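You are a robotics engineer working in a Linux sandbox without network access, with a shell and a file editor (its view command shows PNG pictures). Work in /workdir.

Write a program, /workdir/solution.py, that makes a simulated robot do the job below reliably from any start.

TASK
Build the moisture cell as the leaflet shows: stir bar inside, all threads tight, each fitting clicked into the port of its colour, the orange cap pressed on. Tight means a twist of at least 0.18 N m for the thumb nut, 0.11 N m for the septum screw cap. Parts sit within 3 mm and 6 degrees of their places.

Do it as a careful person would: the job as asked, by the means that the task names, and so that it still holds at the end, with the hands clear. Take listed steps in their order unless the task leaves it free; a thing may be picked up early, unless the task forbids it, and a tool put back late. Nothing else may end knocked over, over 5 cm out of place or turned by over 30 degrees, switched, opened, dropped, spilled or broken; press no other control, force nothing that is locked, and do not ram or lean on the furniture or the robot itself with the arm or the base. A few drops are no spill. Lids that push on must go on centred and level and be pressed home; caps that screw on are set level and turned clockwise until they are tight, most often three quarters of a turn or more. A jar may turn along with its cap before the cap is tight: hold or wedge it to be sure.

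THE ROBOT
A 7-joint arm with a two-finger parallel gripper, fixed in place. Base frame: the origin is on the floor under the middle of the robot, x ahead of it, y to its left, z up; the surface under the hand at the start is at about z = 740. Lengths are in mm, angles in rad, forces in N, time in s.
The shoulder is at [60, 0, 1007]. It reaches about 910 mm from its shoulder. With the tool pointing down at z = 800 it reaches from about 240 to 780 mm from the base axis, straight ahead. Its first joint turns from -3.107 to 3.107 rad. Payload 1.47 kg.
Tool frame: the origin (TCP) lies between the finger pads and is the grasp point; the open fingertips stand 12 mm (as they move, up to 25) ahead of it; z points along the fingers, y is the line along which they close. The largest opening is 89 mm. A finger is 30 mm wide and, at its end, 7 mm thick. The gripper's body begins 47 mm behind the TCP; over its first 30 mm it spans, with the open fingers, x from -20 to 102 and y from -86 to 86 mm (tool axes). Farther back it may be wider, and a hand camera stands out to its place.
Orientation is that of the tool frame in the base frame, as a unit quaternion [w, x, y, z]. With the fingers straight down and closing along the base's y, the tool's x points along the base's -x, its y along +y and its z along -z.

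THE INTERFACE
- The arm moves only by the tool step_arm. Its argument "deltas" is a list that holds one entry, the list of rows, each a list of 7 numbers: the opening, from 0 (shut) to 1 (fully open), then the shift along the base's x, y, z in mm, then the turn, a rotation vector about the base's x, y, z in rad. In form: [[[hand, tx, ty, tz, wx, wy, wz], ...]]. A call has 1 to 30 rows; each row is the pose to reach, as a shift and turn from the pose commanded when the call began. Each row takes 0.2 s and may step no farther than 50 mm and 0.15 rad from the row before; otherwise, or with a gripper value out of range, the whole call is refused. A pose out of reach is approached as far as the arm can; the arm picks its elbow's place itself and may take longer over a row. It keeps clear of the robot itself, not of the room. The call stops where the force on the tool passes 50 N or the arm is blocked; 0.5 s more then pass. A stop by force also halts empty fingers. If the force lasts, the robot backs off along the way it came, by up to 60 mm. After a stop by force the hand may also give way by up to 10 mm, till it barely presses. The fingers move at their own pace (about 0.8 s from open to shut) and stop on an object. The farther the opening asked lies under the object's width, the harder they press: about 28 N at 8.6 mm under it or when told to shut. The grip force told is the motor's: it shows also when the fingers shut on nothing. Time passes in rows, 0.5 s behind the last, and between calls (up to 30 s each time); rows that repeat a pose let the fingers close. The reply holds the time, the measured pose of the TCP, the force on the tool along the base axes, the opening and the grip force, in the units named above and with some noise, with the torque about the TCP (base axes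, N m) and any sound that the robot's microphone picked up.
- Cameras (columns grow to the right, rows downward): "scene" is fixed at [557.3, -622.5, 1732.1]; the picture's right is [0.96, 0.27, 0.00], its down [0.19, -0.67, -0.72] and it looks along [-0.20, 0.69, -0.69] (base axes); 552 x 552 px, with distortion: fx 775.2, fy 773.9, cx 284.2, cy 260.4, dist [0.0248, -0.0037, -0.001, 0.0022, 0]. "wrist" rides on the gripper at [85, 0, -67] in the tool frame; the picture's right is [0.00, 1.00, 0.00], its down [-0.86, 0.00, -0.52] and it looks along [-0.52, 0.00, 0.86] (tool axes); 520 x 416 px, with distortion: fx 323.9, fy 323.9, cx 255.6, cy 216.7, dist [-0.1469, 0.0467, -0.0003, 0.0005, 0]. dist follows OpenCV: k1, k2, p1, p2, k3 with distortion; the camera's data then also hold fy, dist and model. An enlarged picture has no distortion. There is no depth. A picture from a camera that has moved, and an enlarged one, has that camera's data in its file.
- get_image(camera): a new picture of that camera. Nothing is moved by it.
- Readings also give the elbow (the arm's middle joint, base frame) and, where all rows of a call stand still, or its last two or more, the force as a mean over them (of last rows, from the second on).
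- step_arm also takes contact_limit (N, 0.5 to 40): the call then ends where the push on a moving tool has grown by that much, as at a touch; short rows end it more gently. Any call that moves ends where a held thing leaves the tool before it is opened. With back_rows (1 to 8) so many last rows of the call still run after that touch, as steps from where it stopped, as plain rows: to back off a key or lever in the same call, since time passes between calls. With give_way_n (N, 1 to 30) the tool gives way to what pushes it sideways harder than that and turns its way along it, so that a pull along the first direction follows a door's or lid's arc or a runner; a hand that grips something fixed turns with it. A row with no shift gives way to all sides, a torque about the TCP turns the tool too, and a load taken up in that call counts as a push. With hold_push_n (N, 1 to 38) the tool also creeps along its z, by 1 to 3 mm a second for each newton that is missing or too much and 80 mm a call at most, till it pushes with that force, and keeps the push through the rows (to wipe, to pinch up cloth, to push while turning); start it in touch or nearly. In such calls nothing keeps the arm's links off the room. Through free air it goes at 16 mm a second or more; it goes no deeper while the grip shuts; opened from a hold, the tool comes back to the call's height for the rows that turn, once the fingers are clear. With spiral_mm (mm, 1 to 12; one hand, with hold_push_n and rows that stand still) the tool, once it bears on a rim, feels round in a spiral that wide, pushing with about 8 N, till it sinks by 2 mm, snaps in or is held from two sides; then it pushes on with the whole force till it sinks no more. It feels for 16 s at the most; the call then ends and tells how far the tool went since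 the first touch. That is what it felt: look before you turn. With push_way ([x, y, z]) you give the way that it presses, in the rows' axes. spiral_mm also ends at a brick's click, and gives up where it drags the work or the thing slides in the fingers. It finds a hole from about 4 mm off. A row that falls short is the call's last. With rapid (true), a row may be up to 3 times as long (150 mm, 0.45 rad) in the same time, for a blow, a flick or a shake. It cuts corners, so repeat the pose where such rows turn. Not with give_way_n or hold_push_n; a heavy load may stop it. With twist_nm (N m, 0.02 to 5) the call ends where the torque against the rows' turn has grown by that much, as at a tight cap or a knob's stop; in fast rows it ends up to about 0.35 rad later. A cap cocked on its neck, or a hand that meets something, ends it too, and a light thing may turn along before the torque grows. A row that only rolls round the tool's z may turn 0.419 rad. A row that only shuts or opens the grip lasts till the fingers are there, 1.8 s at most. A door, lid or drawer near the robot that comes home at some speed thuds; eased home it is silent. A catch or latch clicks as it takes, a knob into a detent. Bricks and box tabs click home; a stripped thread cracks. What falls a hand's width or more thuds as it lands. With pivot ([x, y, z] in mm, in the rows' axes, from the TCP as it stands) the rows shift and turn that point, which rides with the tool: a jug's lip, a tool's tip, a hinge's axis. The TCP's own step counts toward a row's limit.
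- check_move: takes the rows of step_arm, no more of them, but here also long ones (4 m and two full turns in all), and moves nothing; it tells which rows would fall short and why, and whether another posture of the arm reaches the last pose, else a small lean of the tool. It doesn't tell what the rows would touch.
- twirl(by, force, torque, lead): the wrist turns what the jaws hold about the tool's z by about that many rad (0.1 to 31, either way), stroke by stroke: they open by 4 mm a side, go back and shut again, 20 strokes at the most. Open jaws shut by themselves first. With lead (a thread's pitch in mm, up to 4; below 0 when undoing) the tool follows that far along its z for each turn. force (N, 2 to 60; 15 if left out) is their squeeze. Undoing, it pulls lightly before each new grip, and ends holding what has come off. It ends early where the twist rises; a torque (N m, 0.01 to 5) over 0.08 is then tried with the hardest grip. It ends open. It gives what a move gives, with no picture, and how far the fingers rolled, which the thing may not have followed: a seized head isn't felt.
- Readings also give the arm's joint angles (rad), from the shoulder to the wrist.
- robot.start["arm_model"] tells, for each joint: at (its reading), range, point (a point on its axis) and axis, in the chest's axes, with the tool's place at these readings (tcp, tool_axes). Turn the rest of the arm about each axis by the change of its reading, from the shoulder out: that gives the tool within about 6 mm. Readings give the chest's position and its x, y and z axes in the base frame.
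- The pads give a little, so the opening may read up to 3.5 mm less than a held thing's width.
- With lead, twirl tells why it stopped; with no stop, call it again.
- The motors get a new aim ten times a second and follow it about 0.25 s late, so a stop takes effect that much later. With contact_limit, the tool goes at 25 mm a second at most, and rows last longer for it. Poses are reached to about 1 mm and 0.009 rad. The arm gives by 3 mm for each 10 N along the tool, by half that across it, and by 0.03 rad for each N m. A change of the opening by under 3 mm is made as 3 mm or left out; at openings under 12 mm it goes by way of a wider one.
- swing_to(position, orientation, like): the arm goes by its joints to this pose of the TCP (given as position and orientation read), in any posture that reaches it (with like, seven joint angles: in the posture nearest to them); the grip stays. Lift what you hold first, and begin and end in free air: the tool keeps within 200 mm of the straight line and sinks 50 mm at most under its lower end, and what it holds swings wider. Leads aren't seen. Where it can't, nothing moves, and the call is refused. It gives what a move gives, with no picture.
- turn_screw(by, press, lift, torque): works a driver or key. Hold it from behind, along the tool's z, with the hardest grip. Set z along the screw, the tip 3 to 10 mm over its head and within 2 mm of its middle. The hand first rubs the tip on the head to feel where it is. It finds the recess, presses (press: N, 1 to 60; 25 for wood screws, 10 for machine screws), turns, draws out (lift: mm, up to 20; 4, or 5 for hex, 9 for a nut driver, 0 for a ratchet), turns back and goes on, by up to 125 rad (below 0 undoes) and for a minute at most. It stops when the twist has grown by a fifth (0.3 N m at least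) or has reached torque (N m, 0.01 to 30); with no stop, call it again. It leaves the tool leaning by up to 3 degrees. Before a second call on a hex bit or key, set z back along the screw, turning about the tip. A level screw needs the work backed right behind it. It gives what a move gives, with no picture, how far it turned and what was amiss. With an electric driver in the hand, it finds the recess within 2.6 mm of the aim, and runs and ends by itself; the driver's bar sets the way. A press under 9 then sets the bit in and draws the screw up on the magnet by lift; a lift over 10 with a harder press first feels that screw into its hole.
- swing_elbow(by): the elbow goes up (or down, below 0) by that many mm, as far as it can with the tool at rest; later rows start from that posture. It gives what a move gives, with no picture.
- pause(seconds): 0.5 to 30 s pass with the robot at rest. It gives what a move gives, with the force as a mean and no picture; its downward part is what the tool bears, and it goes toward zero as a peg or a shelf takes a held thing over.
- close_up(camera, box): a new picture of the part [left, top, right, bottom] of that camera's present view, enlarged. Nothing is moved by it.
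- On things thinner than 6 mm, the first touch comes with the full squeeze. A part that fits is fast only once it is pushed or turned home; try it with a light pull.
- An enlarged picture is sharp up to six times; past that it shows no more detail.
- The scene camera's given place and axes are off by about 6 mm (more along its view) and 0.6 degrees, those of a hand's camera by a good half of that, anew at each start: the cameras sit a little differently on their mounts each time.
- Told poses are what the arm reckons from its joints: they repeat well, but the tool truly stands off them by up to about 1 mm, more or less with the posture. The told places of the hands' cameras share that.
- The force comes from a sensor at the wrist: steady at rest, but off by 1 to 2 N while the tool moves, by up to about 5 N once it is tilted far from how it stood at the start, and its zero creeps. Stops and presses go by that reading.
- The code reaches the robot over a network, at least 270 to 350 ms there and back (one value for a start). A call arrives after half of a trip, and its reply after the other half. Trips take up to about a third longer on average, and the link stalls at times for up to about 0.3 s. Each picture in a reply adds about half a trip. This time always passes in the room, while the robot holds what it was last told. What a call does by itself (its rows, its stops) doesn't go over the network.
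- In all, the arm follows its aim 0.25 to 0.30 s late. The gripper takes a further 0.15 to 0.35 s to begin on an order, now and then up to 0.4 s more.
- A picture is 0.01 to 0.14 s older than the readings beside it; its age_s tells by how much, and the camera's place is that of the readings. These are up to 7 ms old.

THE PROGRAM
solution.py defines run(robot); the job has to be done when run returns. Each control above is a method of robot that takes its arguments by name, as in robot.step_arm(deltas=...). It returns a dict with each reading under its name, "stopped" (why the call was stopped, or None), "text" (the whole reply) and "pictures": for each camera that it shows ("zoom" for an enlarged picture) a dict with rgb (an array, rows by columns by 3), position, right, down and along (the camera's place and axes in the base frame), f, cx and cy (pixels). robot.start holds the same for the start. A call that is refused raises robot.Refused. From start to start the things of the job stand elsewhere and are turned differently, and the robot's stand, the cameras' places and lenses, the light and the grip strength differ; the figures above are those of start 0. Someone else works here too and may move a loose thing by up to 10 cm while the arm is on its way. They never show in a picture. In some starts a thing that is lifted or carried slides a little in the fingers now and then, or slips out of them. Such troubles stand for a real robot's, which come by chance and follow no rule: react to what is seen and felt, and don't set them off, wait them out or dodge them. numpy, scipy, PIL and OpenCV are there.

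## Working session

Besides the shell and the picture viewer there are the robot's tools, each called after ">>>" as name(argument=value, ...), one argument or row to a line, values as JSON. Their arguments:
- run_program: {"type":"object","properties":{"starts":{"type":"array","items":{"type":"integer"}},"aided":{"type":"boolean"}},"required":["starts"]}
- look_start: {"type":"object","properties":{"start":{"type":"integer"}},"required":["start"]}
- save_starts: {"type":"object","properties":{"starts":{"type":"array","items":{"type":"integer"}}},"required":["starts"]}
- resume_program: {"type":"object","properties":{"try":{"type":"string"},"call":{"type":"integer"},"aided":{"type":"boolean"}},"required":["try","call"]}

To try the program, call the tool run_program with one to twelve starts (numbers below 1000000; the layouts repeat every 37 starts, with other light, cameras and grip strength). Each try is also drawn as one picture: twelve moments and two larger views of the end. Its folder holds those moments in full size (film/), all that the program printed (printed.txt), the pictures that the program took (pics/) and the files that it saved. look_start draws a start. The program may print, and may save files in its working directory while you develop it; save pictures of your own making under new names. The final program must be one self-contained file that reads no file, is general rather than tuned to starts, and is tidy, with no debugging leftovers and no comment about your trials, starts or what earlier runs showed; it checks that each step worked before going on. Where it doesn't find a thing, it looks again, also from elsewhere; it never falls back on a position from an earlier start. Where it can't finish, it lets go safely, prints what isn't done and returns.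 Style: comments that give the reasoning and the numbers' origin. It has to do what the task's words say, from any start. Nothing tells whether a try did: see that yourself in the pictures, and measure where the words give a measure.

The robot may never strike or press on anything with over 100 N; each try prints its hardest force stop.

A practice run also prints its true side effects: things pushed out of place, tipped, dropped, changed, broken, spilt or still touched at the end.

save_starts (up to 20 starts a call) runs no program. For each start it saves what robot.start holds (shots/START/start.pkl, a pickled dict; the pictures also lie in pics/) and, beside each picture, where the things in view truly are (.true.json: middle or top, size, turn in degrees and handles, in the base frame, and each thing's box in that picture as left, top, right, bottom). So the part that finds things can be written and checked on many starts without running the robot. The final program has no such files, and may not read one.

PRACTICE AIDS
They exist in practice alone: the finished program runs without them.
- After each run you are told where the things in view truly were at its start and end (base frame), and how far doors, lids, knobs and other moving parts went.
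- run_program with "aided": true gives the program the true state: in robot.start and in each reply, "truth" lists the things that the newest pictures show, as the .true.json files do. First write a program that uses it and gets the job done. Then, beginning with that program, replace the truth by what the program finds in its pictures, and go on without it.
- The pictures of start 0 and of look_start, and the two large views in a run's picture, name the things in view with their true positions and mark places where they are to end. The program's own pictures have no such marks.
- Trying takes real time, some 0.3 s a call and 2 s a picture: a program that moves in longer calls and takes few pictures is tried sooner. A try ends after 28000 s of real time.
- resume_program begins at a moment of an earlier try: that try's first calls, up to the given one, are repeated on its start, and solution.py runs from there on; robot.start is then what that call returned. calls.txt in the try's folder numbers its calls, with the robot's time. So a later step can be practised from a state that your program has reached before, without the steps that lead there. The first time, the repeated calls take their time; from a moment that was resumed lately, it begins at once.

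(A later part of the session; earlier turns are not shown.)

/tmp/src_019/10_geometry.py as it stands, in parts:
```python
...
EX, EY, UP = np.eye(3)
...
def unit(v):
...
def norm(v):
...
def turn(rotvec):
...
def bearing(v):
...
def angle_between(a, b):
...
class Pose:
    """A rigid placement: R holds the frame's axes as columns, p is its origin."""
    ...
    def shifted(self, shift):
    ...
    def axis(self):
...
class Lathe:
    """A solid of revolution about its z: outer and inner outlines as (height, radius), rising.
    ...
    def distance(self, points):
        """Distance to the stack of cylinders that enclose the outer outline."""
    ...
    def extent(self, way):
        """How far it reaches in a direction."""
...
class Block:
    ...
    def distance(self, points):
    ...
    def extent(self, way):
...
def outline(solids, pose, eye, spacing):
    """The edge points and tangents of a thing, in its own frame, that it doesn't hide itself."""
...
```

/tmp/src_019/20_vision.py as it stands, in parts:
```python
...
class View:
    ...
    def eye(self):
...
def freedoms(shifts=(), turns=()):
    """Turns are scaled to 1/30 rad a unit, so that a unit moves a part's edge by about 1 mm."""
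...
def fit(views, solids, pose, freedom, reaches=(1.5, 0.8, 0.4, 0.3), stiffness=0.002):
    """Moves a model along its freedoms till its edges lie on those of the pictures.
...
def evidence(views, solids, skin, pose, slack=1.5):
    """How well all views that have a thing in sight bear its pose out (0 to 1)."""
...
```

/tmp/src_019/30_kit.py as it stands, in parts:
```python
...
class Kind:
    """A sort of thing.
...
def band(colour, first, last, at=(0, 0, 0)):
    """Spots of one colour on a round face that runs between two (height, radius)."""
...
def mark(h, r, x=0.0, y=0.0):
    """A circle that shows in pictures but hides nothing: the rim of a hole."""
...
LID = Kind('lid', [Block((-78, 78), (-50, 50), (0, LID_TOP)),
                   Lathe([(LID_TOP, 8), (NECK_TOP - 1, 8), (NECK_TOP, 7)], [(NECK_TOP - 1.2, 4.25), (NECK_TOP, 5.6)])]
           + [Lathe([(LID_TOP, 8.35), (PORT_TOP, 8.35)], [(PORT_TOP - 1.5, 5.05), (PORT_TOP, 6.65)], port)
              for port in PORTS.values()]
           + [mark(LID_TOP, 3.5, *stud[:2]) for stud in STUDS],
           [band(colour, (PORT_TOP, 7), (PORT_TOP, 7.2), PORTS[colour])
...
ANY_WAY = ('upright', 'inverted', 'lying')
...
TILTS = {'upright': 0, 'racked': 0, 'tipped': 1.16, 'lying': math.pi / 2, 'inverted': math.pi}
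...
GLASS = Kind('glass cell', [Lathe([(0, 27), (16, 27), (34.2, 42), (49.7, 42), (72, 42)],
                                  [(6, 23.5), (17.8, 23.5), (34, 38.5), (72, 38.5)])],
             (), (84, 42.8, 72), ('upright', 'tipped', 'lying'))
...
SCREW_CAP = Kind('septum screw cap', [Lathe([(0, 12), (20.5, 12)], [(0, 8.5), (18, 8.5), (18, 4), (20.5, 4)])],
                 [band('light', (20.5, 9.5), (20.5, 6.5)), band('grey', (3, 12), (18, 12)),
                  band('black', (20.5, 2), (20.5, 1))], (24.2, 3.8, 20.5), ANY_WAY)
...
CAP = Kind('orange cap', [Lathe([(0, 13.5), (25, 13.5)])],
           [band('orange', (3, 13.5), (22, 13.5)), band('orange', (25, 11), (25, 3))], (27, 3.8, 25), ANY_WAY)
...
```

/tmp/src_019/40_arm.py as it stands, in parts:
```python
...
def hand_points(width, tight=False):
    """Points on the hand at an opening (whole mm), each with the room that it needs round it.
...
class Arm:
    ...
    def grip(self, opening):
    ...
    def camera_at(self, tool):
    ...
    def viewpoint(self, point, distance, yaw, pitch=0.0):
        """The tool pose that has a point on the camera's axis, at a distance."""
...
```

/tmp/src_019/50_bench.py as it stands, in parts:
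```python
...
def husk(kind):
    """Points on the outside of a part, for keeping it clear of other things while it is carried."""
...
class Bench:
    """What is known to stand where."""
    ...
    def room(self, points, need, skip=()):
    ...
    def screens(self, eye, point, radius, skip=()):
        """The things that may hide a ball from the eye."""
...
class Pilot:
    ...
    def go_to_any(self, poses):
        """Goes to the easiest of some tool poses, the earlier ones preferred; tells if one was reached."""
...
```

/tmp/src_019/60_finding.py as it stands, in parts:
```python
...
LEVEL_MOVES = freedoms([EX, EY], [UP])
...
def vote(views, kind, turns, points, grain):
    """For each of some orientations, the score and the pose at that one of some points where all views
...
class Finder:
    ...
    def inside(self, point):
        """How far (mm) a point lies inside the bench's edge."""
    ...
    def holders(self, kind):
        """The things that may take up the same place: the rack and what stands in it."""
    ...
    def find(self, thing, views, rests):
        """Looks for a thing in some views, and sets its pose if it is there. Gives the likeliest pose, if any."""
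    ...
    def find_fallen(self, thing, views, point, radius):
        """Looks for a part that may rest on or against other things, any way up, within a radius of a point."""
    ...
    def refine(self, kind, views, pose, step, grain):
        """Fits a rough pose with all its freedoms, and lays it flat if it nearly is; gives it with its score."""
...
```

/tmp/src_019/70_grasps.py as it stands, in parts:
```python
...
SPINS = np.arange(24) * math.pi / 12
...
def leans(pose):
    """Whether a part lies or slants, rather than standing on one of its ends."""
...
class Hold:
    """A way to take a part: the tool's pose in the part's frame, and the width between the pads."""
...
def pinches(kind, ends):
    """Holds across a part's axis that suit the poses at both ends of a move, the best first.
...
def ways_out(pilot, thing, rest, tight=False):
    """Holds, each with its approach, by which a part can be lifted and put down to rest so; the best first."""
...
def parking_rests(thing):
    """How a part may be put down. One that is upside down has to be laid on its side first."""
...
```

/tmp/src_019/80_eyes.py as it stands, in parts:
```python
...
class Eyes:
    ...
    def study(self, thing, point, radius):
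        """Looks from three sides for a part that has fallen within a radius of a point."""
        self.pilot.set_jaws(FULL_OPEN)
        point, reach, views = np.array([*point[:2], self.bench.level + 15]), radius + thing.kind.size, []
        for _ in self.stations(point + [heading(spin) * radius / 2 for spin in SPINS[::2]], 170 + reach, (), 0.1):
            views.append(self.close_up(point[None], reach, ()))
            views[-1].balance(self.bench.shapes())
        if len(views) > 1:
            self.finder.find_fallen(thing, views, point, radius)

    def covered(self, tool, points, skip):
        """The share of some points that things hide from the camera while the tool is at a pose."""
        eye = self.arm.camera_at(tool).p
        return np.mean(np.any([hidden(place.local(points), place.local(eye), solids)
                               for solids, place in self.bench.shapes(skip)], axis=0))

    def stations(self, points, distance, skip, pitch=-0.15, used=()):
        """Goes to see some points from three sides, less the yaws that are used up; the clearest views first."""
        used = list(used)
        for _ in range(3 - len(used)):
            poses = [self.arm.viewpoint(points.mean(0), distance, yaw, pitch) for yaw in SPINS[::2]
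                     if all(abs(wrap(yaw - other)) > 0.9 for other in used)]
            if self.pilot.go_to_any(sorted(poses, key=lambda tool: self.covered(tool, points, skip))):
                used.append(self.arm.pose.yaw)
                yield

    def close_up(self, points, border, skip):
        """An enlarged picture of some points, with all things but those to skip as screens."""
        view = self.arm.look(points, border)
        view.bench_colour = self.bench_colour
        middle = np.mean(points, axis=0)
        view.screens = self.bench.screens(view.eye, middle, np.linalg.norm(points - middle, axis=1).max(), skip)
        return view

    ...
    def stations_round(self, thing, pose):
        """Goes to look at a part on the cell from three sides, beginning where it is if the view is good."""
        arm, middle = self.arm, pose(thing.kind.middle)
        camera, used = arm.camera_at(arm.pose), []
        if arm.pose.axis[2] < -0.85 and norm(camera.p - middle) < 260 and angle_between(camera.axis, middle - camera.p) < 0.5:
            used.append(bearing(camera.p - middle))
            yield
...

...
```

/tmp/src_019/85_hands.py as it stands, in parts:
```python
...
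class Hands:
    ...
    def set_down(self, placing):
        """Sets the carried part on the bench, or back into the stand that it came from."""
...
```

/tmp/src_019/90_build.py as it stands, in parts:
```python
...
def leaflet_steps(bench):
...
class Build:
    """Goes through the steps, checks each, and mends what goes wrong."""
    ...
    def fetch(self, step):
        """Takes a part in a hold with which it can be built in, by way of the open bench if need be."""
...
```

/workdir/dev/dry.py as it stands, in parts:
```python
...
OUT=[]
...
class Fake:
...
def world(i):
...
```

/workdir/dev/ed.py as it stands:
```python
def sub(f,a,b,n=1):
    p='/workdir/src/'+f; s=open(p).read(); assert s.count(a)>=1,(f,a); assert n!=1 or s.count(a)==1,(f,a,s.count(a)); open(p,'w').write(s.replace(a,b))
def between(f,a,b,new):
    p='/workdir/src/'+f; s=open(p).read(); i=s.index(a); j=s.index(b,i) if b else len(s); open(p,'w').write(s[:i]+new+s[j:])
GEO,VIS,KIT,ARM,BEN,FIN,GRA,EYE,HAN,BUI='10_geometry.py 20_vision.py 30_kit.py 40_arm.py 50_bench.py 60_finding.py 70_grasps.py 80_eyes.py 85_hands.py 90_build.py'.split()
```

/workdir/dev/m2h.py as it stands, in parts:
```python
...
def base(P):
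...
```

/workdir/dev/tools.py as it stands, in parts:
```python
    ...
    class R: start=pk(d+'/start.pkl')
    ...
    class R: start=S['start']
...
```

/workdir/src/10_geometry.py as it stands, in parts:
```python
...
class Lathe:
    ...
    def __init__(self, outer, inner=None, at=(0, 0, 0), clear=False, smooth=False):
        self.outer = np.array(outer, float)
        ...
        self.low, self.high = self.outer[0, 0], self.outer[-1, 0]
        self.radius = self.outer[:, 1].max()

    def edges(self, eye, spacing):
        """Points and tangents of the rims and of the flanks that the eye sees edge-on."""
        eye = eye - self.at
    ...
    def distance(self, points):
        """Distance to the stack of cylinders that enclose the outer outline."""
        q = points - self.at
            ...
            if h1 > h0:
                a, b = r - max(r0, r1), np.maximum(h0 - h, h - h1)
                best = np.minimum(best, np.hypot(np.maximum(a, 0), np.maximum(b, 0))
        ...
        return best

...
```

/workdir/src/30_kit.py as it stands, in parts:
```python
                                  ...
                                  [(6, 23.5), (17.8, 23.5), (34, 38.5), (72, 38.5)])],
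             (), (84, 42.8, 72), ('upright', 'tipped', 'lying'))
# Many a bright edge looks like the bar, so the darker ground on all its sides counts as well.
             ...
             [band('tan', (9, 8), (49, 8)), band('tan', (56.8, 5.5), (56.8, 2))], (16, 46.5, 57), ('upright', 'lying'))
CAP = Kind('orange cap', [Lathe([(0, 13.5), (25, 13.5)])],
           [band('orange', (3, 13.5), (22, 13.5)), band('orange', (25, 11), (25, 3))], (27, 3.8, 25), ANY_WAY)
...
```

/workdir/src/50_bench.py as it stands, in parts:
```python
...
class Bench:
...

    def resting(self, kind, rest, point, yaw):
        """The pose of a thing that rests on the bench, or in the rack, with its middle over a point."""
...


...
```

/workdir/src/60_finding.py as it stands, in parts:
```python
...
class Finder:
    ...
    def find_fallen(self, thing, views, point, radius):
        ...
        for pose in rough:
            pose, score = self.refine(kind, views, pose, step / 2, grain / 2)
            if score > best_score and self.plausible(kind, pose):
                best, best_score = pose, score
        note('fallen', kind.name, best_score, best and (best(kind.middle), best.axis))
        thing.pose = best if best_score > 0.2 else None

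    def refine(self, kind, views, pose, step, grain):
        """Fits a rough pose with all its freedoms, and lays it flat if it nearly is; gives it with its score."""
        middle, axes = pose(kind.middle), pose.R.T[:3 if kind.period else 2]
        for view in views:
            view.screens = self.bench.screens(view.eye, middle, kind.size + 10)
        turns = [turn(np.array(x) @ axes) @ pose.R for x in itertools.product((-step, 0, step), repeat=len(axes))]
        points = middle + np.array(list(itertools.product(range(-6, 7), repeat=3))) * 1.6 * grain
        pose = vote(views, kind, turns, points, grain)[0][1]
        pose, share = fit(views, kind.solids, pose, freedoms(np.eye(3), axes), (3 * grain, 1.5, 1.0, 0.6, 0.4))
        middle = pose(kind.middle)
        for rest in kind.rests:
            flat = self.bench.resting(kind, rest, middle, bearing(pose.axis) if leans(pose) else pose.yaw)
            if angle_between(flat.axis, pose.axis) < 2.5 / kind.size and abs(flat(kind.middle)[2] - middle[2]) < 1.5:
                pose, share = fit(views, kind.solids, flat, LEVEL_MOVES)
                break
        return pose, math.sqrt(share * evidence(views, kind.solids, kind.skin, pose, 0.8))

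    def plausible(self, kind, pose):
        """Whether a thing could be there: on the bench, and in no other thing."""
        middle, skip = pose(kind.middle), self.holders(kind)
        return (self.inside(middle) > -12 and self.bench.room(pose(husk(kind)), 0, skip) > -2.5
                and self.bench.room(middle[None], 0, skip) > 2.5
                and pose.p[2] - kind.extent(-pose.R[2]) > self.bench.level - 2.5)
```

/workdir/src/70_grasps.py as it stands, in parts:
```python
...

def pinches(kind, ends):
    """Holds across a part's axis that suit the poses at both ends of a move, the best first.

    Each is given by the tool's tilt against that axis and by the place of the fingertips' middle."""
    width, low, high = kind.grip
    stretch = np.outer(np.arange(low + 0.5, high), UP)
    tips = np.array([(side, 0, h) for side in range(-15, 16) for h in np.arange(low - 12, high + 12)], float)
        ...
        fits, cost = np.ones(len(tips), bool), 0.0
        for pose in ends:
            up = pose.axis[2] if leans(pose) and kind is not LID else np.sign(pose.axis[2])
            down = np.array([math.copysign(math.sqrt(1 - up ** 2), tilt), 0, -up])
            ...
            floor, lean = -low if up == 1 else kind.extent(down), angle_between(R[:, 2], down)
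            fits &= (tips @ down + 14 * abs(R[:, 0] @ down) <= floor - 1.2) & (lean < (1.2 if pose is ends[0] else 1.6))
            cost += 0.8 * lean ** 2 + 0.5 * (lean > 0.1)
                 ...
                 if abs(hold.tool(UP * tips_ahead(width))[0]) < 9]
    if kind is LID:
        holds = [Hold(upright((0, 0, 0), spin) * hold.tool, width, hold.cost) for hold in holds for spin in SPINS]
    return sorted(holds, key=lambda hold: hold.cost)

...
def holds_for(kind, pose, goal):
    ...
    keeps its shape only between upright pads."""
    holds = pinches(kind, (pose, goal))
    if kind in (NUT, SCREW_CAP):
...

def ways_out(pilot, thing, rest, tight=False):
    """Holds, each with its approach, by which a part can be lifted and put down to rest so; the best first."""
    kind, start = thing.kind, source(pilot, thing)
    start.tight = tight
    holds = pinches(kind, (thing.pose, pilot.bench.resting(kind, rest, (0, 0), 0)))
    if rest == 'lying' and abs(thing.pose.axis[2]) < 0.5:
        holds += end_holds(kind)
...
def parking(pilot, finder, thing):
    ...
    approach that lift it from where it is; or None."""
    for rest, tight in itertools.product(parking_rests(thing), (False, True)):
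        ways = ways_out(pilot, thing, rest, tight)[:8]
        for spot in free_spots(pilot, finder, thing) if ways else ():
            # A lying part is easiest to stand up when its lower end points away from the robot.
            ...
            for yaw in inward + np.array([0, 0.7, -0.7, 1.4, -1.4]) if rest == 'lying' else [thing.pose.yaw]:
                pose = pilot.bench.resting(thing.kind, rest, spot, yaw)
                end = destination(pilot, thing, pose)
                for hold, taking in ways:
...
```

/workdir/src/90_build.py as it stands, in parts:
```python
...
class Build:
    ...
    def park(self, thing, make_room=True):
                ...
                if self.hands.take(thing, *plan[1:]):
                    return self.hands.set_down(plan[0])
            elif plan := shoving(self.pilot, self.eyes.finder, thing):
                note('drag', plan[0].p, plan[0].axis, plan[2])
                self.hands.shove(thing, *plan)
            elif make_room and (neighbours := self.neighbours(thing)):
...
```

View /workdir/v/a.png

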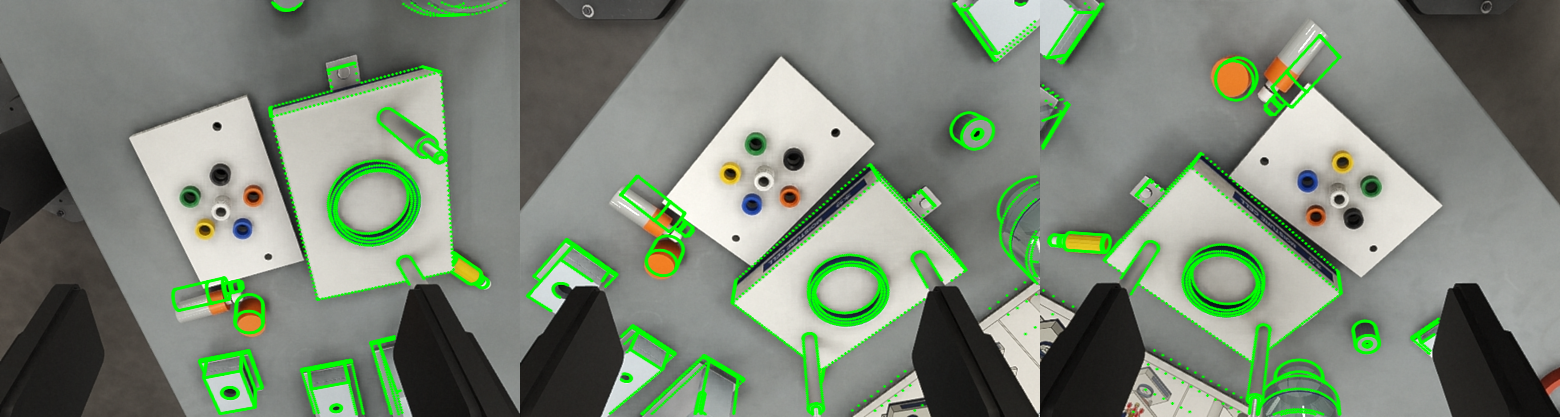

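```bash
cd /workdir/dev; cp -r ../src /tmp/src_020; cat > e1.py <<'EOF'
from ed import *
# kit
sub(KIT,"(), (84, 42.8, 72), ('upright', 'tipped', 'lying'))","(), (84, 42.8, 72), ANY_WAY + ('tipped',))\nGLASS_FOOT = (54, 0, 16)  # a second grip, for a glass that stands on its rim")
sub(KIT,"CAP = Kind('orange cap', [Lathe([(0, 13.5), (25, 13.5)])],","CAP = Kind('orange cap', [Lathe([(0, 13.5), (25, 13.5)], [(0, 10.7), (22, 10.7)])],")
# bench
sub(BEN,"""    def resting(self, kind""","""    def clearance(self, kind, pose):
        \"\"\"How high over the bench the lowest point of a part is.\"\"\"
        return pose.p[2] - kind.extent(-pose.R[2]) - self.level

    def resting(self, kind""")
# finding
sub(FIN,"""            pose, score = self.refine(kind, views, pose, step / 2, grain / 2)
            if score > best_score and self.plausible(kind, pose):
                best, best_score = pose, score
""","""            for pose, score in self.refine(kind, views, pose, step / 2, grain / 2):
                if score > best_score and self.plausible(kind, pose):
                    best, best_score = pose, score
""")
sub(FIN,"thing.pose = best if best_score > 0.2 else None\n\n    def refine","thing.pose = best if best_score > 0.27 else None\n\n    def refine")
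between(FIN,"    def refine(","",'''    def refine(self, kind, views, pose, step, grain):
        """Fits a rough pose with all its freedoms, and laid flat if it nearly is; gives each with its score."""
        bench, middle, axes = self.bench, pose(kind.middle), pose.R.T[:3 if kind.period else 2]
        for view in views:
            view.screens = bench.screens(view.eye, middle, kind.size + 10)

        def fitted(turns, points, moves):
            found = vote(views, kind, turns, points, grain)[0][1]
            found, share = fit(views, kind.solids, found, moves, (3 * grain, 1.5, 1.0, 0.6, 0.4))
            return found, math.sqrt(share * evidence(views, kind.solids, kind.skin, found, 0.8))

        turns = [turn(np.array(x) @ axes) @ pose.R for x in itertools.product((-step, 0, step), repeat=len(axes))]
        offsets = np.array(list(itertools.product(range(-6, 7), repeat=3))) * 1.6 * grain
        pose, score = fitted(turns, middle + offsets, freedoms(np.eye(3), axes))
        # Whatever doesn't rest flat has to lean on something.
        if bench.room(pose(husk(kind)), 0) < 4:
            yield pose, 0.9 * score
        for rest in kind.rests:
            flat = bench.resting(kind, rest, pose(kind.middle), bearing(pose.axis) if leans(pose) else pose.yaw)
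            if angle_between(flat.axis, pose.axis) < 0.35 and norm(flat(kind.middle) - pose(kind.middle)) < 12:
                turns = [turn(UP * yaw) @ flat.R for yaw in (-step / 2, 0, step / 2)]
                yield fitted(turns, flat(kind.middle) + offsets[offsets[:, 2] == 0], LEVEL_MOVES)

    def plausible(self, kind, pose):
        """Whether a thing could be there: on the bench, and in no other thing but a part that it may have pushed aside."""
        bench, middle, skip = self.bench, pose(kind.middle), self.holders(kind)
        points = pose(husk(kind))
        return (self.inside(middle) > -12 and bench.clearance(kind, pose) > -2.5 and bench.room(middle[None], 0, skip) > 2.5
                and bench.room(points, 0, skip) > -14 and bench.room(points, 0, skip + bench.parts) > -2.5)

    def recheck(self, thing, views):
        """Corrects the record of a loose part that may have been pushed aside."""
        pose, middle, thing.pose = thing.pose, thing.middle, None
        self.find(thing, views, thing.kind.rests)
        if thing.pose is None or not 4 < norm(thing.middle - middle) < 80:
            thing.pose = pose
''')
# grasps
sub(GRA,'''def pinches(kind, ends):
    """Holds across a part's axis that suit the poses at both ends of a move, the best first.

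    Each is given by the tool's tilt against that axis and by the place of the fingertips' middle."""
    width, low, high = kind.grip
''','''def pinches(kind, grip, start, end, depth=0.0):
    """Holds across a part's axis that suit the poses at both ends of a move, the best first.

    Each is given by the tool's tilt against that axis and by the place of the fingertips' middle.
    At the end these may reach farther down than usual by `depth`."""
    width, low, high = grip
''')
sub(GRA,"        for pose in ends:\n","        for pose, steepest, extra in ((start, 1.2, 0), (end, 1.6, depth)):\n")
sub(GRA,"<= floor - 1.2) & (lean < (1.2 if pose is ends[0] else 1.6))","<= floor + extra - 1.2) & (lean < steepest)")
sub(GRA,"""    if kind is LID:
        holds = [Hold(upright""","""    if kind is GLASS:  # it is large enough to meet the gripper's body
        points = hand_points(width + 4, True)[0]
        holds = [hold for hold in holds if kind.solids[0].distance(hold.tool(points)).min() > 1]
    if kind is LID:
        holds = [Hold(upright""")
sub(GRA,"holds = pinches(kind, (pose, goal))","holds = pinches(kind, kind.grip, pose, goal)")
sub(GRA,'''def ways_out(pilot, thing, rest, tight=False):
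    """Holds, each with its approach, by which a part can be lifted and put down to rest so; the best first."""
''','''def ways_out(pilot, thing, rest, tight=False, fall=0.0):
    """Holds, each with its approach, by which a part can be lifted and let go `fall` mm over such a rest on the
    bench; the best first."""
''')
sub(GRA,"""    holds = pinches(kind, (thing.pose, pilot.bench.resting(kind, rest, (0, 0), 0)))
""","""    grip = GLASS_FOOT if kind is GLASS and thing.pose.axis[2] < -0.7 else kind.grip
    holds = pinches(kind, grip, thing.pose, pilot.bench.resting(kind, rest, (0, 0), 0), fall + grip[1] * (rest == 'upright'))
""")
sub(GRA,"""    for rest, tight in itertools.product(parking_rests(thing), (False, True)):
        ways = ways_out(pilot, thing, rest, tight)[:8]
""","""    # Slanted fingers can't set a squat part quite down, so that is let go a little over the bench.
    for fall, rest, tight in itertools.product((0, 7), parking_rests(thing), (False, True)):
        ways = ways_out(pilot, thing, rest, tight, fall)[:8]
""")
sub(GRA,"pose = pilot.bench.resting(thing.kind, rest, spot, yaw)\n","pose = pilot.bench.resting(thing.kind, rest, spot, yaw).shifted(UP * fall)\n")
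sub(BUI,"""                    return self.hands.set_down(plan[0])
""","""                    self.hands.set_down(plan[0])
                    thing.pose = thing.pose.shifted(-UP * self.bench.clearance(thing.kind, thing.pose))
                    return
""")
# eyes
between(EYE,"    def stations(self","    def close_up(",'''    def stations(self, points, distance, skip, pitch=-0.15, used=()):
        """Goes to see some points from three sides, less the directions that are used up; the clearest views first.

        Far out, or beside the leaflet, the views have to differ in pitch instead."""
        arm, used = self.arm, list(used)
        ranked = [(self.covered(tool, points, skip) + abs(extra), tool) for extra in (0, -0.5, 0.5) for yaw in SPINS[::2]
                  for tool in [arm.viewpoint(points.mean(0), distance, yaw, pitch + extra)]]
        poses = [tool for _, tool in sorted(ranked, key=lambda pair: pair[0])]
        while len(used) < 3:
            poses = [tool for tool in poses if all(angle_between(arm.camera_at(tool).axis, way) > 0.45 for way in used)]
            if not poses or not self.pilot.go_to_any(poses):
                return
            used.append(arm.camera_at(arm.pose).axis)
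            yield

''')
sub(EYE,"used.append(bearing(camera.p - middle))","used.append(unit(middle - camera.p))")
sub(EYE,"""            self.finder.find_fallen(thing, views, point, radius)
""","""            self.finder.find_fallen(thing, views, point, radius)
        for other in self.bench.parts if thing.pose else ():
            if (other is not thing and other.pose and self.bench.clearance(other.kind, other.pose) < 1
                    and norm(other.middle - thing.middle) < other.kind.size + thing.kind.size + 20):
                self.finder.recheck(other, views)
""")
EOF
python e1.py; sed -n '/def find_again/,/def study/p' ../src/80_eyes.py; (python t50.py 020 37 39 40 41 44 47 > /tmp/a.txt 2>&1 &) ; python t50.py 020 18 19 42 43 45 46 > /tmp/b.txt 2>&1; sleep 20; cat /tmp/a.txt /tmp/b.txt
```

```text
    def find_again(self, thing):
        """Looks for a part that isn't where it was: first round that place, then all over the bench.

        One that has fallen, or seems to be just where it was missed, may lean on something and is studied."""
        fell, likely, studied = thing in self.lost, None, []
        point, thing.pose = thing.middle if thing.pose else self.lost.get(thing), None
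        if (lift := self.bench.level + 150 - self.arm.pose.p[2]) > 0:
            self.arm.shift(UP * lift)  # well over the part, wherever it now is
        for views in self.rounds(point=point):
            hunch = self.finder.find(thing, views, thing.kind.rests)
            if thing.pose and not fell and (point is None or norm((thing.middle - point)[:2]) > 12):
                break
            likely, thing.pose = likely or thing.pose, None
            for place, radius in ((hunch and hunch(thing.kind.middle), 35), (point, 70)):
                if thing.pose is None and place is not None and not any(
                        norm((place - other)[:2]) + radius < wide + 20 for other, wide in studied):
                    studied.append((place, radius))
                    self.study(thing, place, radius)
            if thing.pose:
                break
        thing.pose = thing.pose or likely
        if thing.pose is None:
            raise Trouble(f'the {thing.kind.name} was not found')
        self.lost.pop(thing, None)

    def study(self, thing, point, radius):
37 53 drain tube r 35 MISS 0.16 truth at 0 [  2.29  18.87 -30.76] 149 90 4s
37 60 drain tube r 70 ok  0.49 truth at 20 [-0.34 -0.2   1.51] 90 90 4s
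37 121 drain tube r 35 ok  0.54 truth at 1 [ 0.06 -0.99  1.51] 90 90 4s
37 164 drain tube r 35 ok  0.49 truth at 1 [-0.57  0.09  1.51] 90 90 4s
37 190 seal ring r 70 ok  0.65 truth at 19 [ 0.05 -0.94  0.19] 9 9 3s
37 212 seal ring r 35 ok  0.61 truth at 1 [ 0.52 -0.72  0.97] 3 3 3s
37 236 thumb nut r 35 FALSE 0.50 truth at None None 180 None 2s
37 255 thumb nut r 35 ok  0.46 truth at 2 [-0.06 -0.45  1.56] 180 180 2s
37 273 thumb nut r 35 ok  0.48 truth at 2 [-0.78  0.38  1.56] 180 180 2s
37 293 thumb nut r 35 ok  0.49 truth at 1 [ 0.48 -0.05  1.56] 180 180 3s
39 60 glass cell r 35 ok  0.38 truth at 10 [-0.03  0.08  0.03] 167 168 4s
39 109 glass cell r 35 MISS 0.25 truth at 5 [-0.47 -0.85 -4.83] 169 168 5s
39 124 glass cell r 35 ok  0.40 truth at 6 [ 1.22  0.23 -0.26] 168 168 5s
39 158 orange cap r 35 MISS 0.26 truth at 5 [-1.2   2.79  1.67] 27 159 2s
39 177 orange cap r 35 FALSE 0.45 truth at 5 [ 0.64  0.32 -1.1 ] 15 166 3s
39 229 orange cap r 35 ok  0.56 truth at 0 [0.02 0.73 1.52] 90 90 2s
39 257 electrode r 35 ok  0.49 truth at 1 [0.64 0.33 0.97] 90 90 5s
39 283 electrode r 35 ok  0.42 truth at 1 [ 0.41 -0.18  0.97] 90 90 5s
39 308 electrode r 35 ok  0.47 truth at 1 [ 0.26 -0.08  0.97] 90 90 5s
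39 354 electrode r 35 ok  0.52 truth at 0 [0.08 0.76 0.97] 90 90 4s
40 51 seal ring r 35 ok  0.85 truth at 1 [ 0.68  0.02 -0.48] 0 0 3s
40 73 seal ring r 70 ok  0.71 truth at 21 [-0.15 -0.68 -0.39] 10 11 3s
40 96 glass cell r 70 none 0.00 truth at 212 None None 180 6s
41 50 orange cap r 35 ok  0.58 truth at 1 [ 0.25  0.09 -0.12] 180 180 2s
41 99 orange cap r 35 ok  0.66 truth at 0 [-0.13  0.18  0.88] 0 0 2s
41 125 glass cell r 70 none 0.00 truth at 161 None None 66 5s
41 163 glass cell r 35 none 0.07 truth at 899 [-384.91  850.43    0.16] 66 66 5s
41 205 glass cell r 35 none 0.07 truth at 550 [-49.85 547.77   0.16] 66 66 5s
41 227 glass cell r 70 none 0.07 truth at 718 [-133.47  645.26    0.16] 66 66 5s
44 47 glass cell r 70 none 0.14 truth at 146 [-161.16  -60.35  -42.87] 109 172 5s
44 73 glass cell r 35 none 0.12 truth at 496 [ 337.98 -346.28    6.05] 90 172 5s
44 92 glass cell r 70 none 0.12 truth at 484 [ 277.15 -417.62    8.83] 66 172 5s
44 127 glass cell r 70 none 0.00 truth at 495 None None 172 4s
47 51 electrode r 35 MISS 0.16 truth at 8 [-10.06  15.87 -40.59] 153 90 4s
47 58 electrode r 70 MISS 0.00 truth at 33 None None 90 4s
47 123 electrode r 35 MISS 0.19 truth at 2 [-12.21   3.33 -33.33] 165 90 4s
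47 137 electrode r 35 MISS 0.00 truth at 9 None None 90 4s
47 283 seal ring r 35 ok  0.77 truth at 1 [ 0.94 -0.38  0.62] 0 0 3s
18 52 orange cap r 35 ok  0.51 truth at 1 [-0.55 -0.12  0.42] 90 90 2s
18 75 orange cap r 35 ok  0.46 truth at 4 [ 0.09  0.42 -0.32] 165 165 2s
18 102 glass cell r 70 ok  0.43 truth at 22 [ 0.11 -0.8  -0.24] 0 0 4s
18 125 glass cell r 35 ok  0.47 truth at 1 [ 0.55 -0.81 -0.3 ] 66 66 5s
18 151 dosing tip r 70 MISS 0.15 truth at 28 [  4.03  -8.26 -52.18] 151 90 3s
18 217 drying tube r 35 ok  0.66 truth at 1 [-0.22 -0.48  0.42] 90 90 4s
18 242 drying tube r 35 ok  0.73 truth at 0 [-0.13  0.09  0.42] 90 90 3s
18 268 port stopper r 70 ok  0.71 truth at 84 [-1.14  0.2  -0.13] 90 90 3s
18 293 port stopper r 35 ok  0.56 truth at 2 [-0.9   0.58 -0.13] 90 90 2s
18 316 drain tube r 70 none 0.00 truth at 365 None None 90 3s
18 341 drain tube r 35 ok  0.56 truth at 1 [-1.12  0.94 -0.13] 90 90 3s
18 364 drain tube r 35 ok  0.64 truth at 2 [-1.02  0.22 -0.13] 90 90 4s
19 49 sieve cartridge r 70 ok  0.58 truth at 36 [-1.22 -0.33 -0.13] 90 90 2s
19 71 sieve cartridge r 70 none 0.01 truth at 278 [ 199.72 -169.78  -48.85] 7 90 2s
19 94 sieve cartridge r 35 ok  0.69 truth at 2 [-1.07 -0.45 -0.66] 90 90 2s
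19 117 port stopper r 35 ok  0.64 truth at 2 [-1.19 -0.18  0.36] 90 90 3s
19 142 port stopper r 70 none 0.00 truth at 186 None None 90 2s
19 207 thumb nut r 35 ok  0.54 truth at 3 [-1.23 -1.33  0.41] 180 180 2s
19 227 thumb nut r 35 ok  0.52 truth at 2 [-0.71 -0.65  0.41] 180 180 2s
19 248 thumb nut r 35 ok  0.53 truth at 2 [-1.04 -0.62  0.41] 180 180 2s
19 267 thumb nut r 35 FALSE 0.55 truth at None None 180 None 2s
42 49 seal ring r 35 ok  0.78 truth at 1 [-1.26 -0.21 -0.6 ] 0 0 3s
42 71 seal ring r 35 ok  0.75 truth at 1 [-0.14 -0.15 -0.48] 3 3 3s
42 93 glass cell r 35 none 0.09 truth at 403 [ 343.54 -154.56   -0.82] 66 66 7s
42 101 glass cell r 70 none 0.13 truth at 263 [ 140.17 -174.58   -0.82] 66 66 6s
42 171 stir bar r 70 none 0.00 truth at 143 None None 90 2s
42 237 stir bar r 70 MISS 0.00 truth at 55 None None 90 2s
42 288 stir bar r 35 none 0.00 truth at 259 None None 90 2s
42 312 dosing tip r 70 none 0.00 truth at 354 None None 90 3s
42 408 port stopper r 35 ok  0.56 truth at 1 [-1.32  0.5  -0.65] 90 90 3s
43 49 port stopper r 35 ok  0.68 truth at 1 [-0.01 -0.67  0.29] 90 90 2s
43 74 port stopper r 35 ok  0.61 truth at 2 [ 0.7  -0.54  0.29] 90 90 2s
43 97 lid r 35 ok  0.75 truth at 1 [-0.26 -1.12  0.34] 0 0 40s
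43 120 lid r 70 ok  0.77 truth at 34 [-0.83 -0.99  0.34] 0 0 45s
45 49 glass cell r 35 ok  0.43 truth at 13 [1.34 0.32 0.24] 180 180 4s
45 120 glass cell r 35 ok  0.43 truth at 4 [0.92 0.33 0.72] 154 153 4s
45 142 sieve cartridge r 35 ok  0.73 truth at 2 [0.62 1.59 0.24] 90 90 2s
45 164 sieve cartridge r 35 ok  0.67 truth at 2 [0.63 1.09 0.24] 90 90 2s
45 185 lid r 35 ok  0.76 truth at 1 [0.88 0.58 0.24] 0 0 37s
45 208 lid r 70 ok  0.67 truth at 27 [ 1.32 -0.25 -0.34] 16 16 46s
45 290 seal ring r 70 ok  0.81 truth at 27 [1.06 1.02 0.24] 0 0 2s
45 315 septum r 70 none 0.00 truth at 231 None None 90 2s
45 399 septum r 70 none 0.00 truth at 351 None None 180 2s
46 50 septum screw cap r 35 FALSE 0.55 truth at None None 180 None 2s
46 69 septum screw cap r 35 ok  0.56 truth at 1 [-0.63 -0.09 -0.5 ] 180 180 3s
46 93 septum screw cap r 35 FALSE 0.51 truth at None None 180 None 2s
46 111 septum screw cap r 35 ok  0.55 truth at 0 [-0.58 -0.14 -0.5 ] 180 180 2s
```

```bash
cd /workdir/dev; grep -n "GLASS_FOOT\|def recheck\|def clearance" ../src/*.py | head; grep "close_up" ../runs/020_start37/log.txt | awk '{print $1}' | head -14 | tr '\n' ' '; python t50.py 020 37:53; cp ../v/a.png ../v/b.png;  python t50.py 020 39:177; cp ../v/a.png ../v/c.png; python t50.py 020 42:237; python -c "
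import cv2,numpy as np
cv2.imwrite('/workdir/v/a.png',np.vstack([cv2.imread('/workdir/v/%s.png'%k) for k in 'bca']))"
```

```text
../src/30_kit.py:106:GLASS_FOOT = (54, 0, 16)  # a second grip, for a glass that stands on its rim
../src/50_bench.py:62:    def clearance(self, kind, pose):
../src/60_finding.py:242:    def recheck(self, thing, views):
../src/70_grasps.py:206:    grip = GLASS_FOOT if kind is GLASS and thing.pose.axis[2] < -0.7 else kind.grip
15 17 20 23 25 29 37 48 51 53 56 58 60 117 37 53 drain tube r 35 MISS 0.16 truth at 0 [  2.29  18.87 -30.76] 149 90 4s
39 177 orange cap r 35 FALSE 0.45 truth at 5 [ 0.64  0.32 -1.1 ] 15 166 3s
42 237 stir bar r 70 MISS 0.00 truth at 55 None None 90 2s
```

View /workdir/v/a.png

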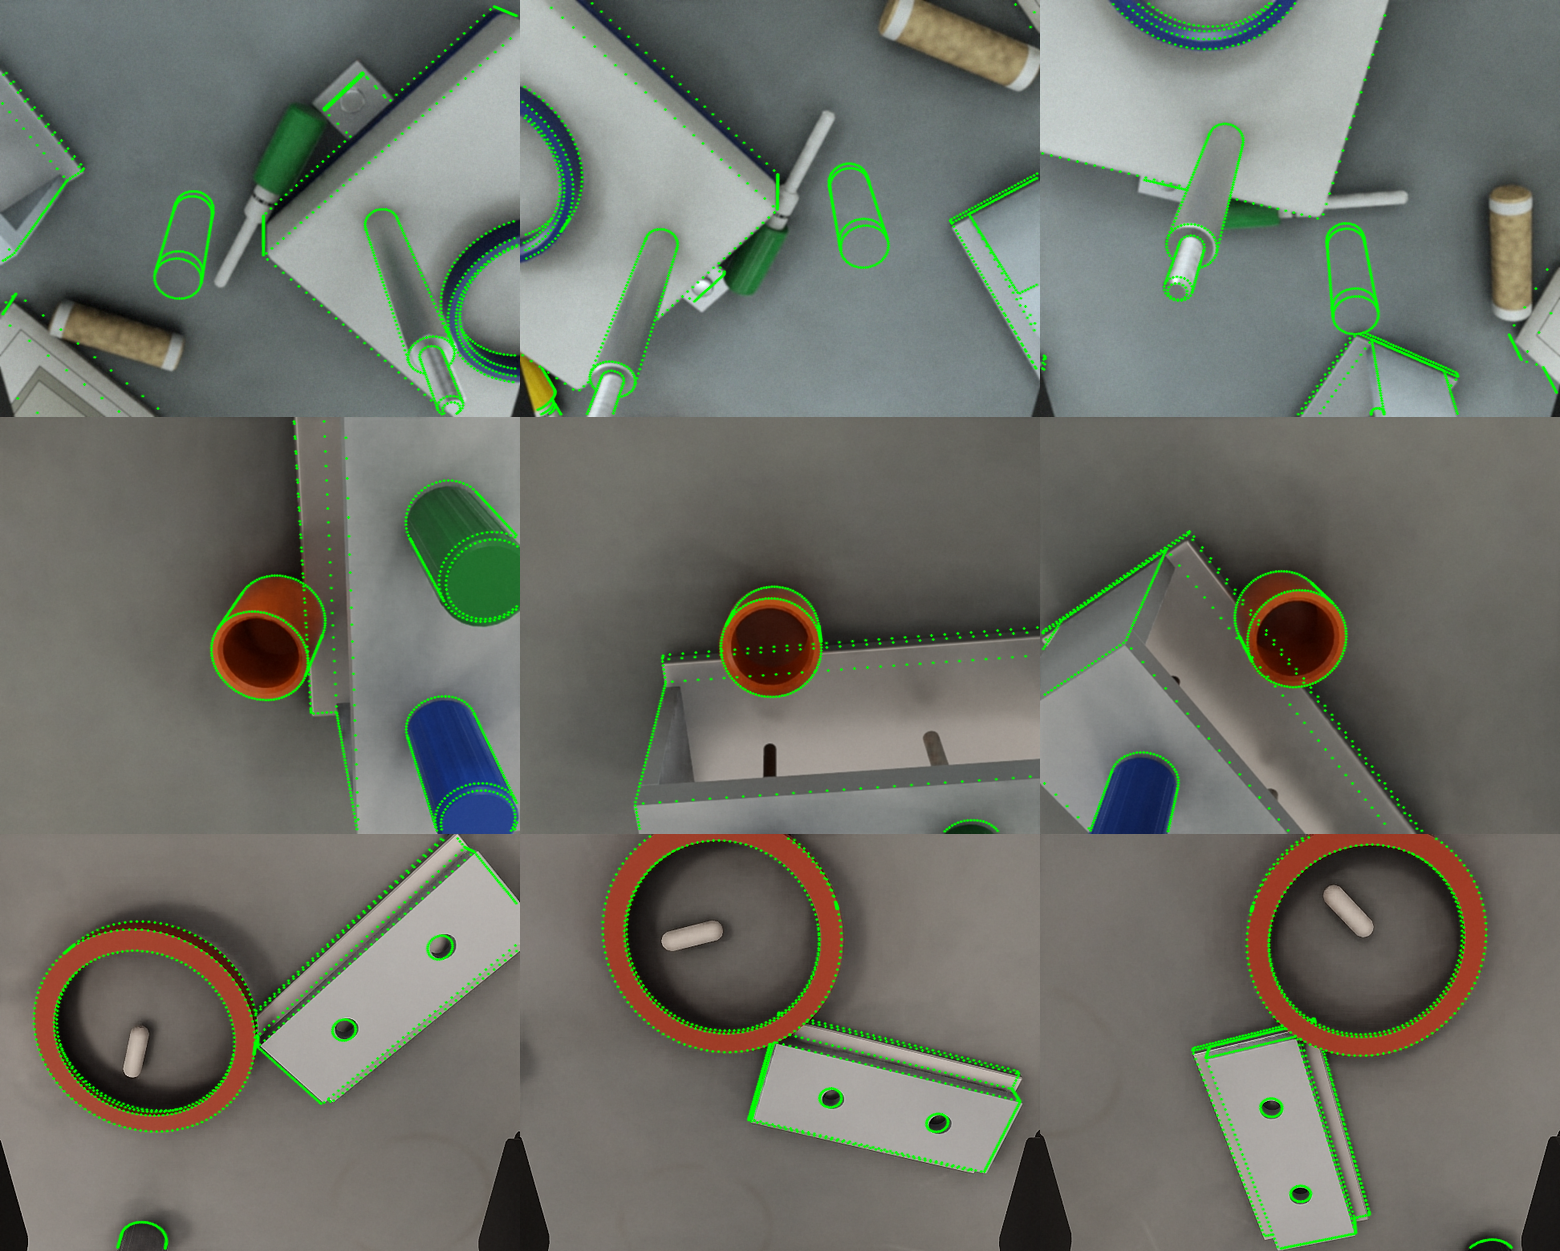

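```bash
cd /workdir/dev; cat > e2.py <<'EOF'
from ed import *
sub(KIT,"""CAP = Kind('orange cap', [Lathe([(0, 13.5), (25, 13.5)], [(0, 10.7), (22, 10.7)])],
           [band('orange', (3, 13.5), (22, 13.5)), band('orange', (25, 11), (25, 3))], (27, 3.8, 25), ANY_WAY)""",
"""CAP = Kind('orange cap', [Lathe([(0, 13.5), (25, 13.5)]), mark(0, 10.7)],
           [band('orange', (3, 13.5), (22, 13.5)), band('orange', (25, 9), (25, 3)), band('orange', (0, 12), (0, 12.2))],
           (27, 3.8, 25), ANY_WAY)""")
sub(GEO,"""        self.radius = self.outer[:, 1].max()
""","""        self.radius = self.outer[:, 1].max()
        through = inner is not None and self.inner[0, 0] == self.low and self.inner[-1, 0] == self.high
        self.bore = self.inner[:, 1].min() if through else -np.inf
""")
sub(GEO,'''"""Distance to the stack of cylinders that enclose the outer outline."""''','''"""Distance to the stack of cylinders that enclose the outer outline, less a bore right through."""''')
sub(GEO,"a, b = r - max(r0, r1), np.maximum(h0 - h, h - h1)","a, b = np.maximum(r - max(r0, r1), self.bore - r), np.maximum(h0 - h, h - h1)")
sub(FIN,"""        pose, score = fitted(turns, middle + offsets, freedoms(np.eye(3), axes))
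""","""        if kind in (CAP, SCREW_CAP):  # their outlines hardly tell one end from the other
            turns += [R @ turn(EX * math.pi) for R in turns]
        pose, score = fitted(turns, middle + offsets, freedoms(np.eye(3), axes))
""")
EOF
python e2.py; python t50.py 020 39:158,177,229 41:50,99 18:52,75 42:237 46:50,69 37:190 40:73
cat > graph.py <<'EOF'
# can every part be brought to its goal from every rest on the open bench?
from dry import *
import dry as D
def trial(i,k,rest,seed):
    S=world(i); r=Fake(S['start']); B=Build(r); r.B=B; r.snap=0; b=B.bench
    B.arm.mount=Pose(*S['mount']); b.level=S['level']; B.eyes.finder.area=S['area']
    for t,p in zip([b.base,b.leaflet]+b.stands+b.parts,S['poses']): t.pose=p and Pose(*p)
    for s in B.to_do[:k]: s.thing.pose=s.goal; B.seen.add(s)
    B.to_do=B.to_do[k:]; step=B.to_do[0]; t=step.thing; step.secures=None; t.pose=None
    rng=np.random.default_rng(seed); sh=B.arm.linkage.shoulder
    while True:
        p=b.base.pose([rng.uniform(-420,420),rng.uniform(-165,150),0]); pose=b.resting(t.kind,rest,p,rng.uniform(0,6.3))
        if 300<norm((p-sh)[:2])<760 and B.eyes.finder.inside(p)>t.kind.radius+10 and b.room(pose(husk(t.kind)),0)>14: break
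    t.pose=pose; OUT.clear(); t0=time.time()
    try: B.fetch(step); res='ok'
    except Trouble as e: res='FAIL %s'%e
    print(i,t.kind.name,rest,'r %.0f'%norm((p-sh)[:2]),res,'%.0fs'%(time.time()-t0),'; '.join(o[:14] for o in OUT),flush=True)
if __name__=='__main__':
    i=int(sys.argv[1]); kinds=[s.thing.kind for s in leaflet_steps(Bench(np.zeros(3)))]
    for k,kind in enumerate(kinds):
        if k in (5,14): continue
        for rest in kind.rests:
            if rest!='racked' and (rest!=kind.rests[0] or rest=='lying'): trial(i,k,rest,k*7+len(rest)+i)
EOF
(timeout 550 python graph.py 3 > /tmp/a.txt 2>&1 &); timeout 500 python graph.py 8 > /tmp/b.txt 2>&1; sleep 15; cat /tmp/a.txt /tmp/b.txt
```

```text
39 158 orange cap r 35 FALSE 0.31 truth at 5 [ 0.06  2.27 -0.55] 167 159 3s
39 177 orange cap r 35 ok  0.50 truth at 5 [ 0.35  0.41 -0.33] 166 166 3s
39 229 orange cap r 35 ok  0.56 truth at 0 [0.02 0.73 1.52] 90 90 2s
41 50 orange cap r 35 ok  0.60 truth at 1 [ 0.21  0.09 -0.12] 180 180 2s
41 99 orange cap r 35 ok  0.66 truth at 0 [-0.13  0.18  0.88] 0 0 2s
18 52 orange cap r 35 ok  0.51 truth at 1 [-0.55 -0.12  0.42] 90 90 2s
18 75 orange cap r 35 ok  0.52 truth at 4 [ 0.2   0.44 -0.03] 165 165 3s
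42 237 stir bar r 70 ok  0.67 truth at 55 [-0.64 -0.92 -0.6 ] 90 90 2s
46 50 septum screw cap r 35 FALSE 0.56 truth at None None 180 None 3s
46 69 septum screw cap r 35 ok  0.56 truth at 1 [-0.63 -0.09 -0.5 ] 180 180 3s
37 190 seal ring r 70 ok  0.65 truth at 19 [ 0.05 -0.94  0.19] 9 9 3s
40 73 seal ring r 70 ok  0.71 truth at 21 [-0.15 -0.68 -0.39] 10 11 3s
3 glass cell inverted r 608 ok 5s park glass cel
3 glass cell lying r 744 ok 5s park glass cel
3 glass cell tipped r 673 ok 1s 
3 stir bar lying r 709 ok 1s 
3 thumb nut inverted r 623 ok 7s park thumb nut; park thumb nut
3 thumb nut lying r 696 FAIL the thumb nut could not be taken 20s park thumb nut; park thumb nut; park thumb nut; park thumb nut; park thumb nut
3 septum inverted r 584 FAIL the fingers can not get at the septum 28s park septum; drag [617.02  ; drag [647.02  ; drag [677.02  ; drag [707.02  ; drag [737.02  ; drag [771.23  
3 septum lying r 638 ok 1s 
3 septum tipped r 639 ok 2s 
3 septum screw cap inverted r 451 FAIL the septum screw cap could not be taken 20s park septum sc; park septum sc; park septum sc; park septum sc; park septum sc
3 septum screw cap lying r 589 FAIL the septum screw cap could not be taken 18s park septum sc; park septum sc; park septum sc; park septum sc; park septum sc
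3 drying tube lying r 706 ok 10s park drying tu
3 drying tube upright r 733 ok 1s 
3 drying tube inverted r 465 ok 7s park drying tu
3 sieve cartridge lying r 620 ok 0s 
3 orange cap inverted r 489 ok 4s park orange ca
3 orange cap lying r 711 ok 5s 
3 dosing tip lying r 682 ok 1s 
3 electrode lying r 452 ok 1s 
3 port stopper lying r 733 ok 1s 
3 port stopper upright r 653 ok 1s 
3 port stopper inverted r 666 ok 4s park port stop
8 glass cell inverted r 650 ok 4s park glass cel
8 glass cell lying r 621 ok 1s 
8 glass cell tipped r 601 ok 1s 
8 stir bar lying r 543 ok 0s 
8 thumb nut inverted r 584 ok 7s park thumb nut; park thumb nut
8 thumb nut lying r 726 FAIL the thumb nut could not be taken 18s park thumb nut; park thumb nut; park thumb nut; park thumb nut; park thumb nut
8 septum inverted r 663 FAIL the fingers can not get at the septum 24s park septum; drag [384.54 5; drag [414.54 5; drag [444.54 5; drag [504.12 5; drag [498.69 5; drag [476.16 5
8 septum lying r 567 ok 0s 
8 septum tipped r 576 ok 1s 
8 septum screw cap inverted r 648 ok 19s park septum sc; park septum sc; park septum sc
8 septum screw cap lying r 611 FAIL the septum screw cap could not be taken 22s park septum sc; park septum sc; park septum sc; park septum sc; park septum sc
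8 drying tube lying r 729 ok 14s park drying tu
8 drying tube upright r 570 ok 0s 
8 drying tube inverted r 474 ok 6s park drying tu
8 sieve cartridge lying r 731 ok 3s park sieve car
8 orange cap inverted r 438 ok 17s park orange ca
8 orange cap lying r 409 ok 1s 
8 dosing tip lying r 579 ok 1s 
8 electrode lying r 529 ok 9s park electrode
8 port stopper lying r 482 ok 1s 
8 port stopper upright r 565 ok 1s 
8 port stopper inverted r 537 ok 15s park port stop
```

```bash
cd /workdir/dev; cat > e3.py <<'EOF'
from ed import *
sub(GRA,"""    # Slanted fingers can't set a squat part quite down, so that is let go a little over the bench.
    for fall, rest, tight in itertools.product((0, 7), parking_rests(thing), (False, True)):
        ways""","""    for rest, fall, tight in itertools.product(parking_rests(thing), (0, 6, 12), (False, True)):
        # Fingers that turn a squat part over can't set it quite down, so they let it go a little over the bench.
        if fall and abs(angle_between(thing.pose.axis, UP) - TILTS[rest]) < 0.7:
            continue
        ways""")
EOF
python e3.py; cat > g2.py <<'EOF'
from graph import *
for k,rest in ((4,'lying'),(4,'inverted'),(6,'inverted'),(7,'lying'),(7,'inverted'),(0,'inverted')):
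    for seed in (1,2): trial(int(sys.argv[1]),k,rest,seed+k)
EOF
(timeout 550 python g2.py 3 > /tmp/a.txt 2>&1 &); timeout 500 python g2.py 8 > /tmp/b.txt 2>&1; sleep 15; cat /tmp/a.txt /tmp/b.txt
```

```text
3 thumb nut lying r 440 FAIL the thumb nut could not be taken 34s park thumb nut; park thumb nut; park thumb nut; park thumb nut; park thumb nut
3 thumb nut lying r 738 ok 11s park thumb nut; park thumb nut
3 thumb nut inverted r 440 FAIL the thumb nut could not be taken 36s park thumb nut; park thumb nut; park thumb nut; park thumb nut; park thumb nut
3 thumb nut inverted r 738 ok 6s park thumb nut; park thumb nut
3 septum inverted r 711 ok 20s park septum; drag [615.48 4; drag [645.48 4
3 septum inverted r 744 ok 5s park septum
3 septum screw cap lying r 744 FAIL the septum screw cap could not be taken 35s park septum sc; park septum sc; park septum sc; park septum sc; park septum sc
3 septum screw cap lying r 673 ok 11s park septum sc; park septum sc
3 septum screw cap inverted r 744 FAIL the septum screw cap could not be taken 32s park septum sc; park septum sc; park septum sc; park septum sc; park septum sc
8 thumb nut lying r 679 ok 11s park thumb nut; park thumb nut
8 thumb nut lying r 687 FAIL the thumb nut could not be taken 53s park thumb nut; park thumb nut; park thumb nut; park thumb nut; park thumb nut
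8 thumb nut inverted r 679 ok 7s park thumb nut; park thumb nut
8 thumb nut inverted r 687 ok 7s park thumb nut; park thumb nut
8 septum inverted r 747 ok 4s park septum
8 septum inverted r 693 ok 6s park septum
8 septum screw cap lying r 693 FAIL the septum screw cap could not be taken 58s park septum sc; park septum sc; park septum sc; park septum sc; park septum sc
8 septum screw cap lying r 749 ok 5s park septum sc; park septum sc
8 septum screw cap inverted r 693 ok 5s park septum sc; park septum sc
8 septum screw cap inverted r 749 ok 19s park septum sc; park septum sc; park septum sc
8 glass cell inverted r 632 ok 4s park glass cel
8 glass cell inverted r 649 ok 4s park glass cel
```

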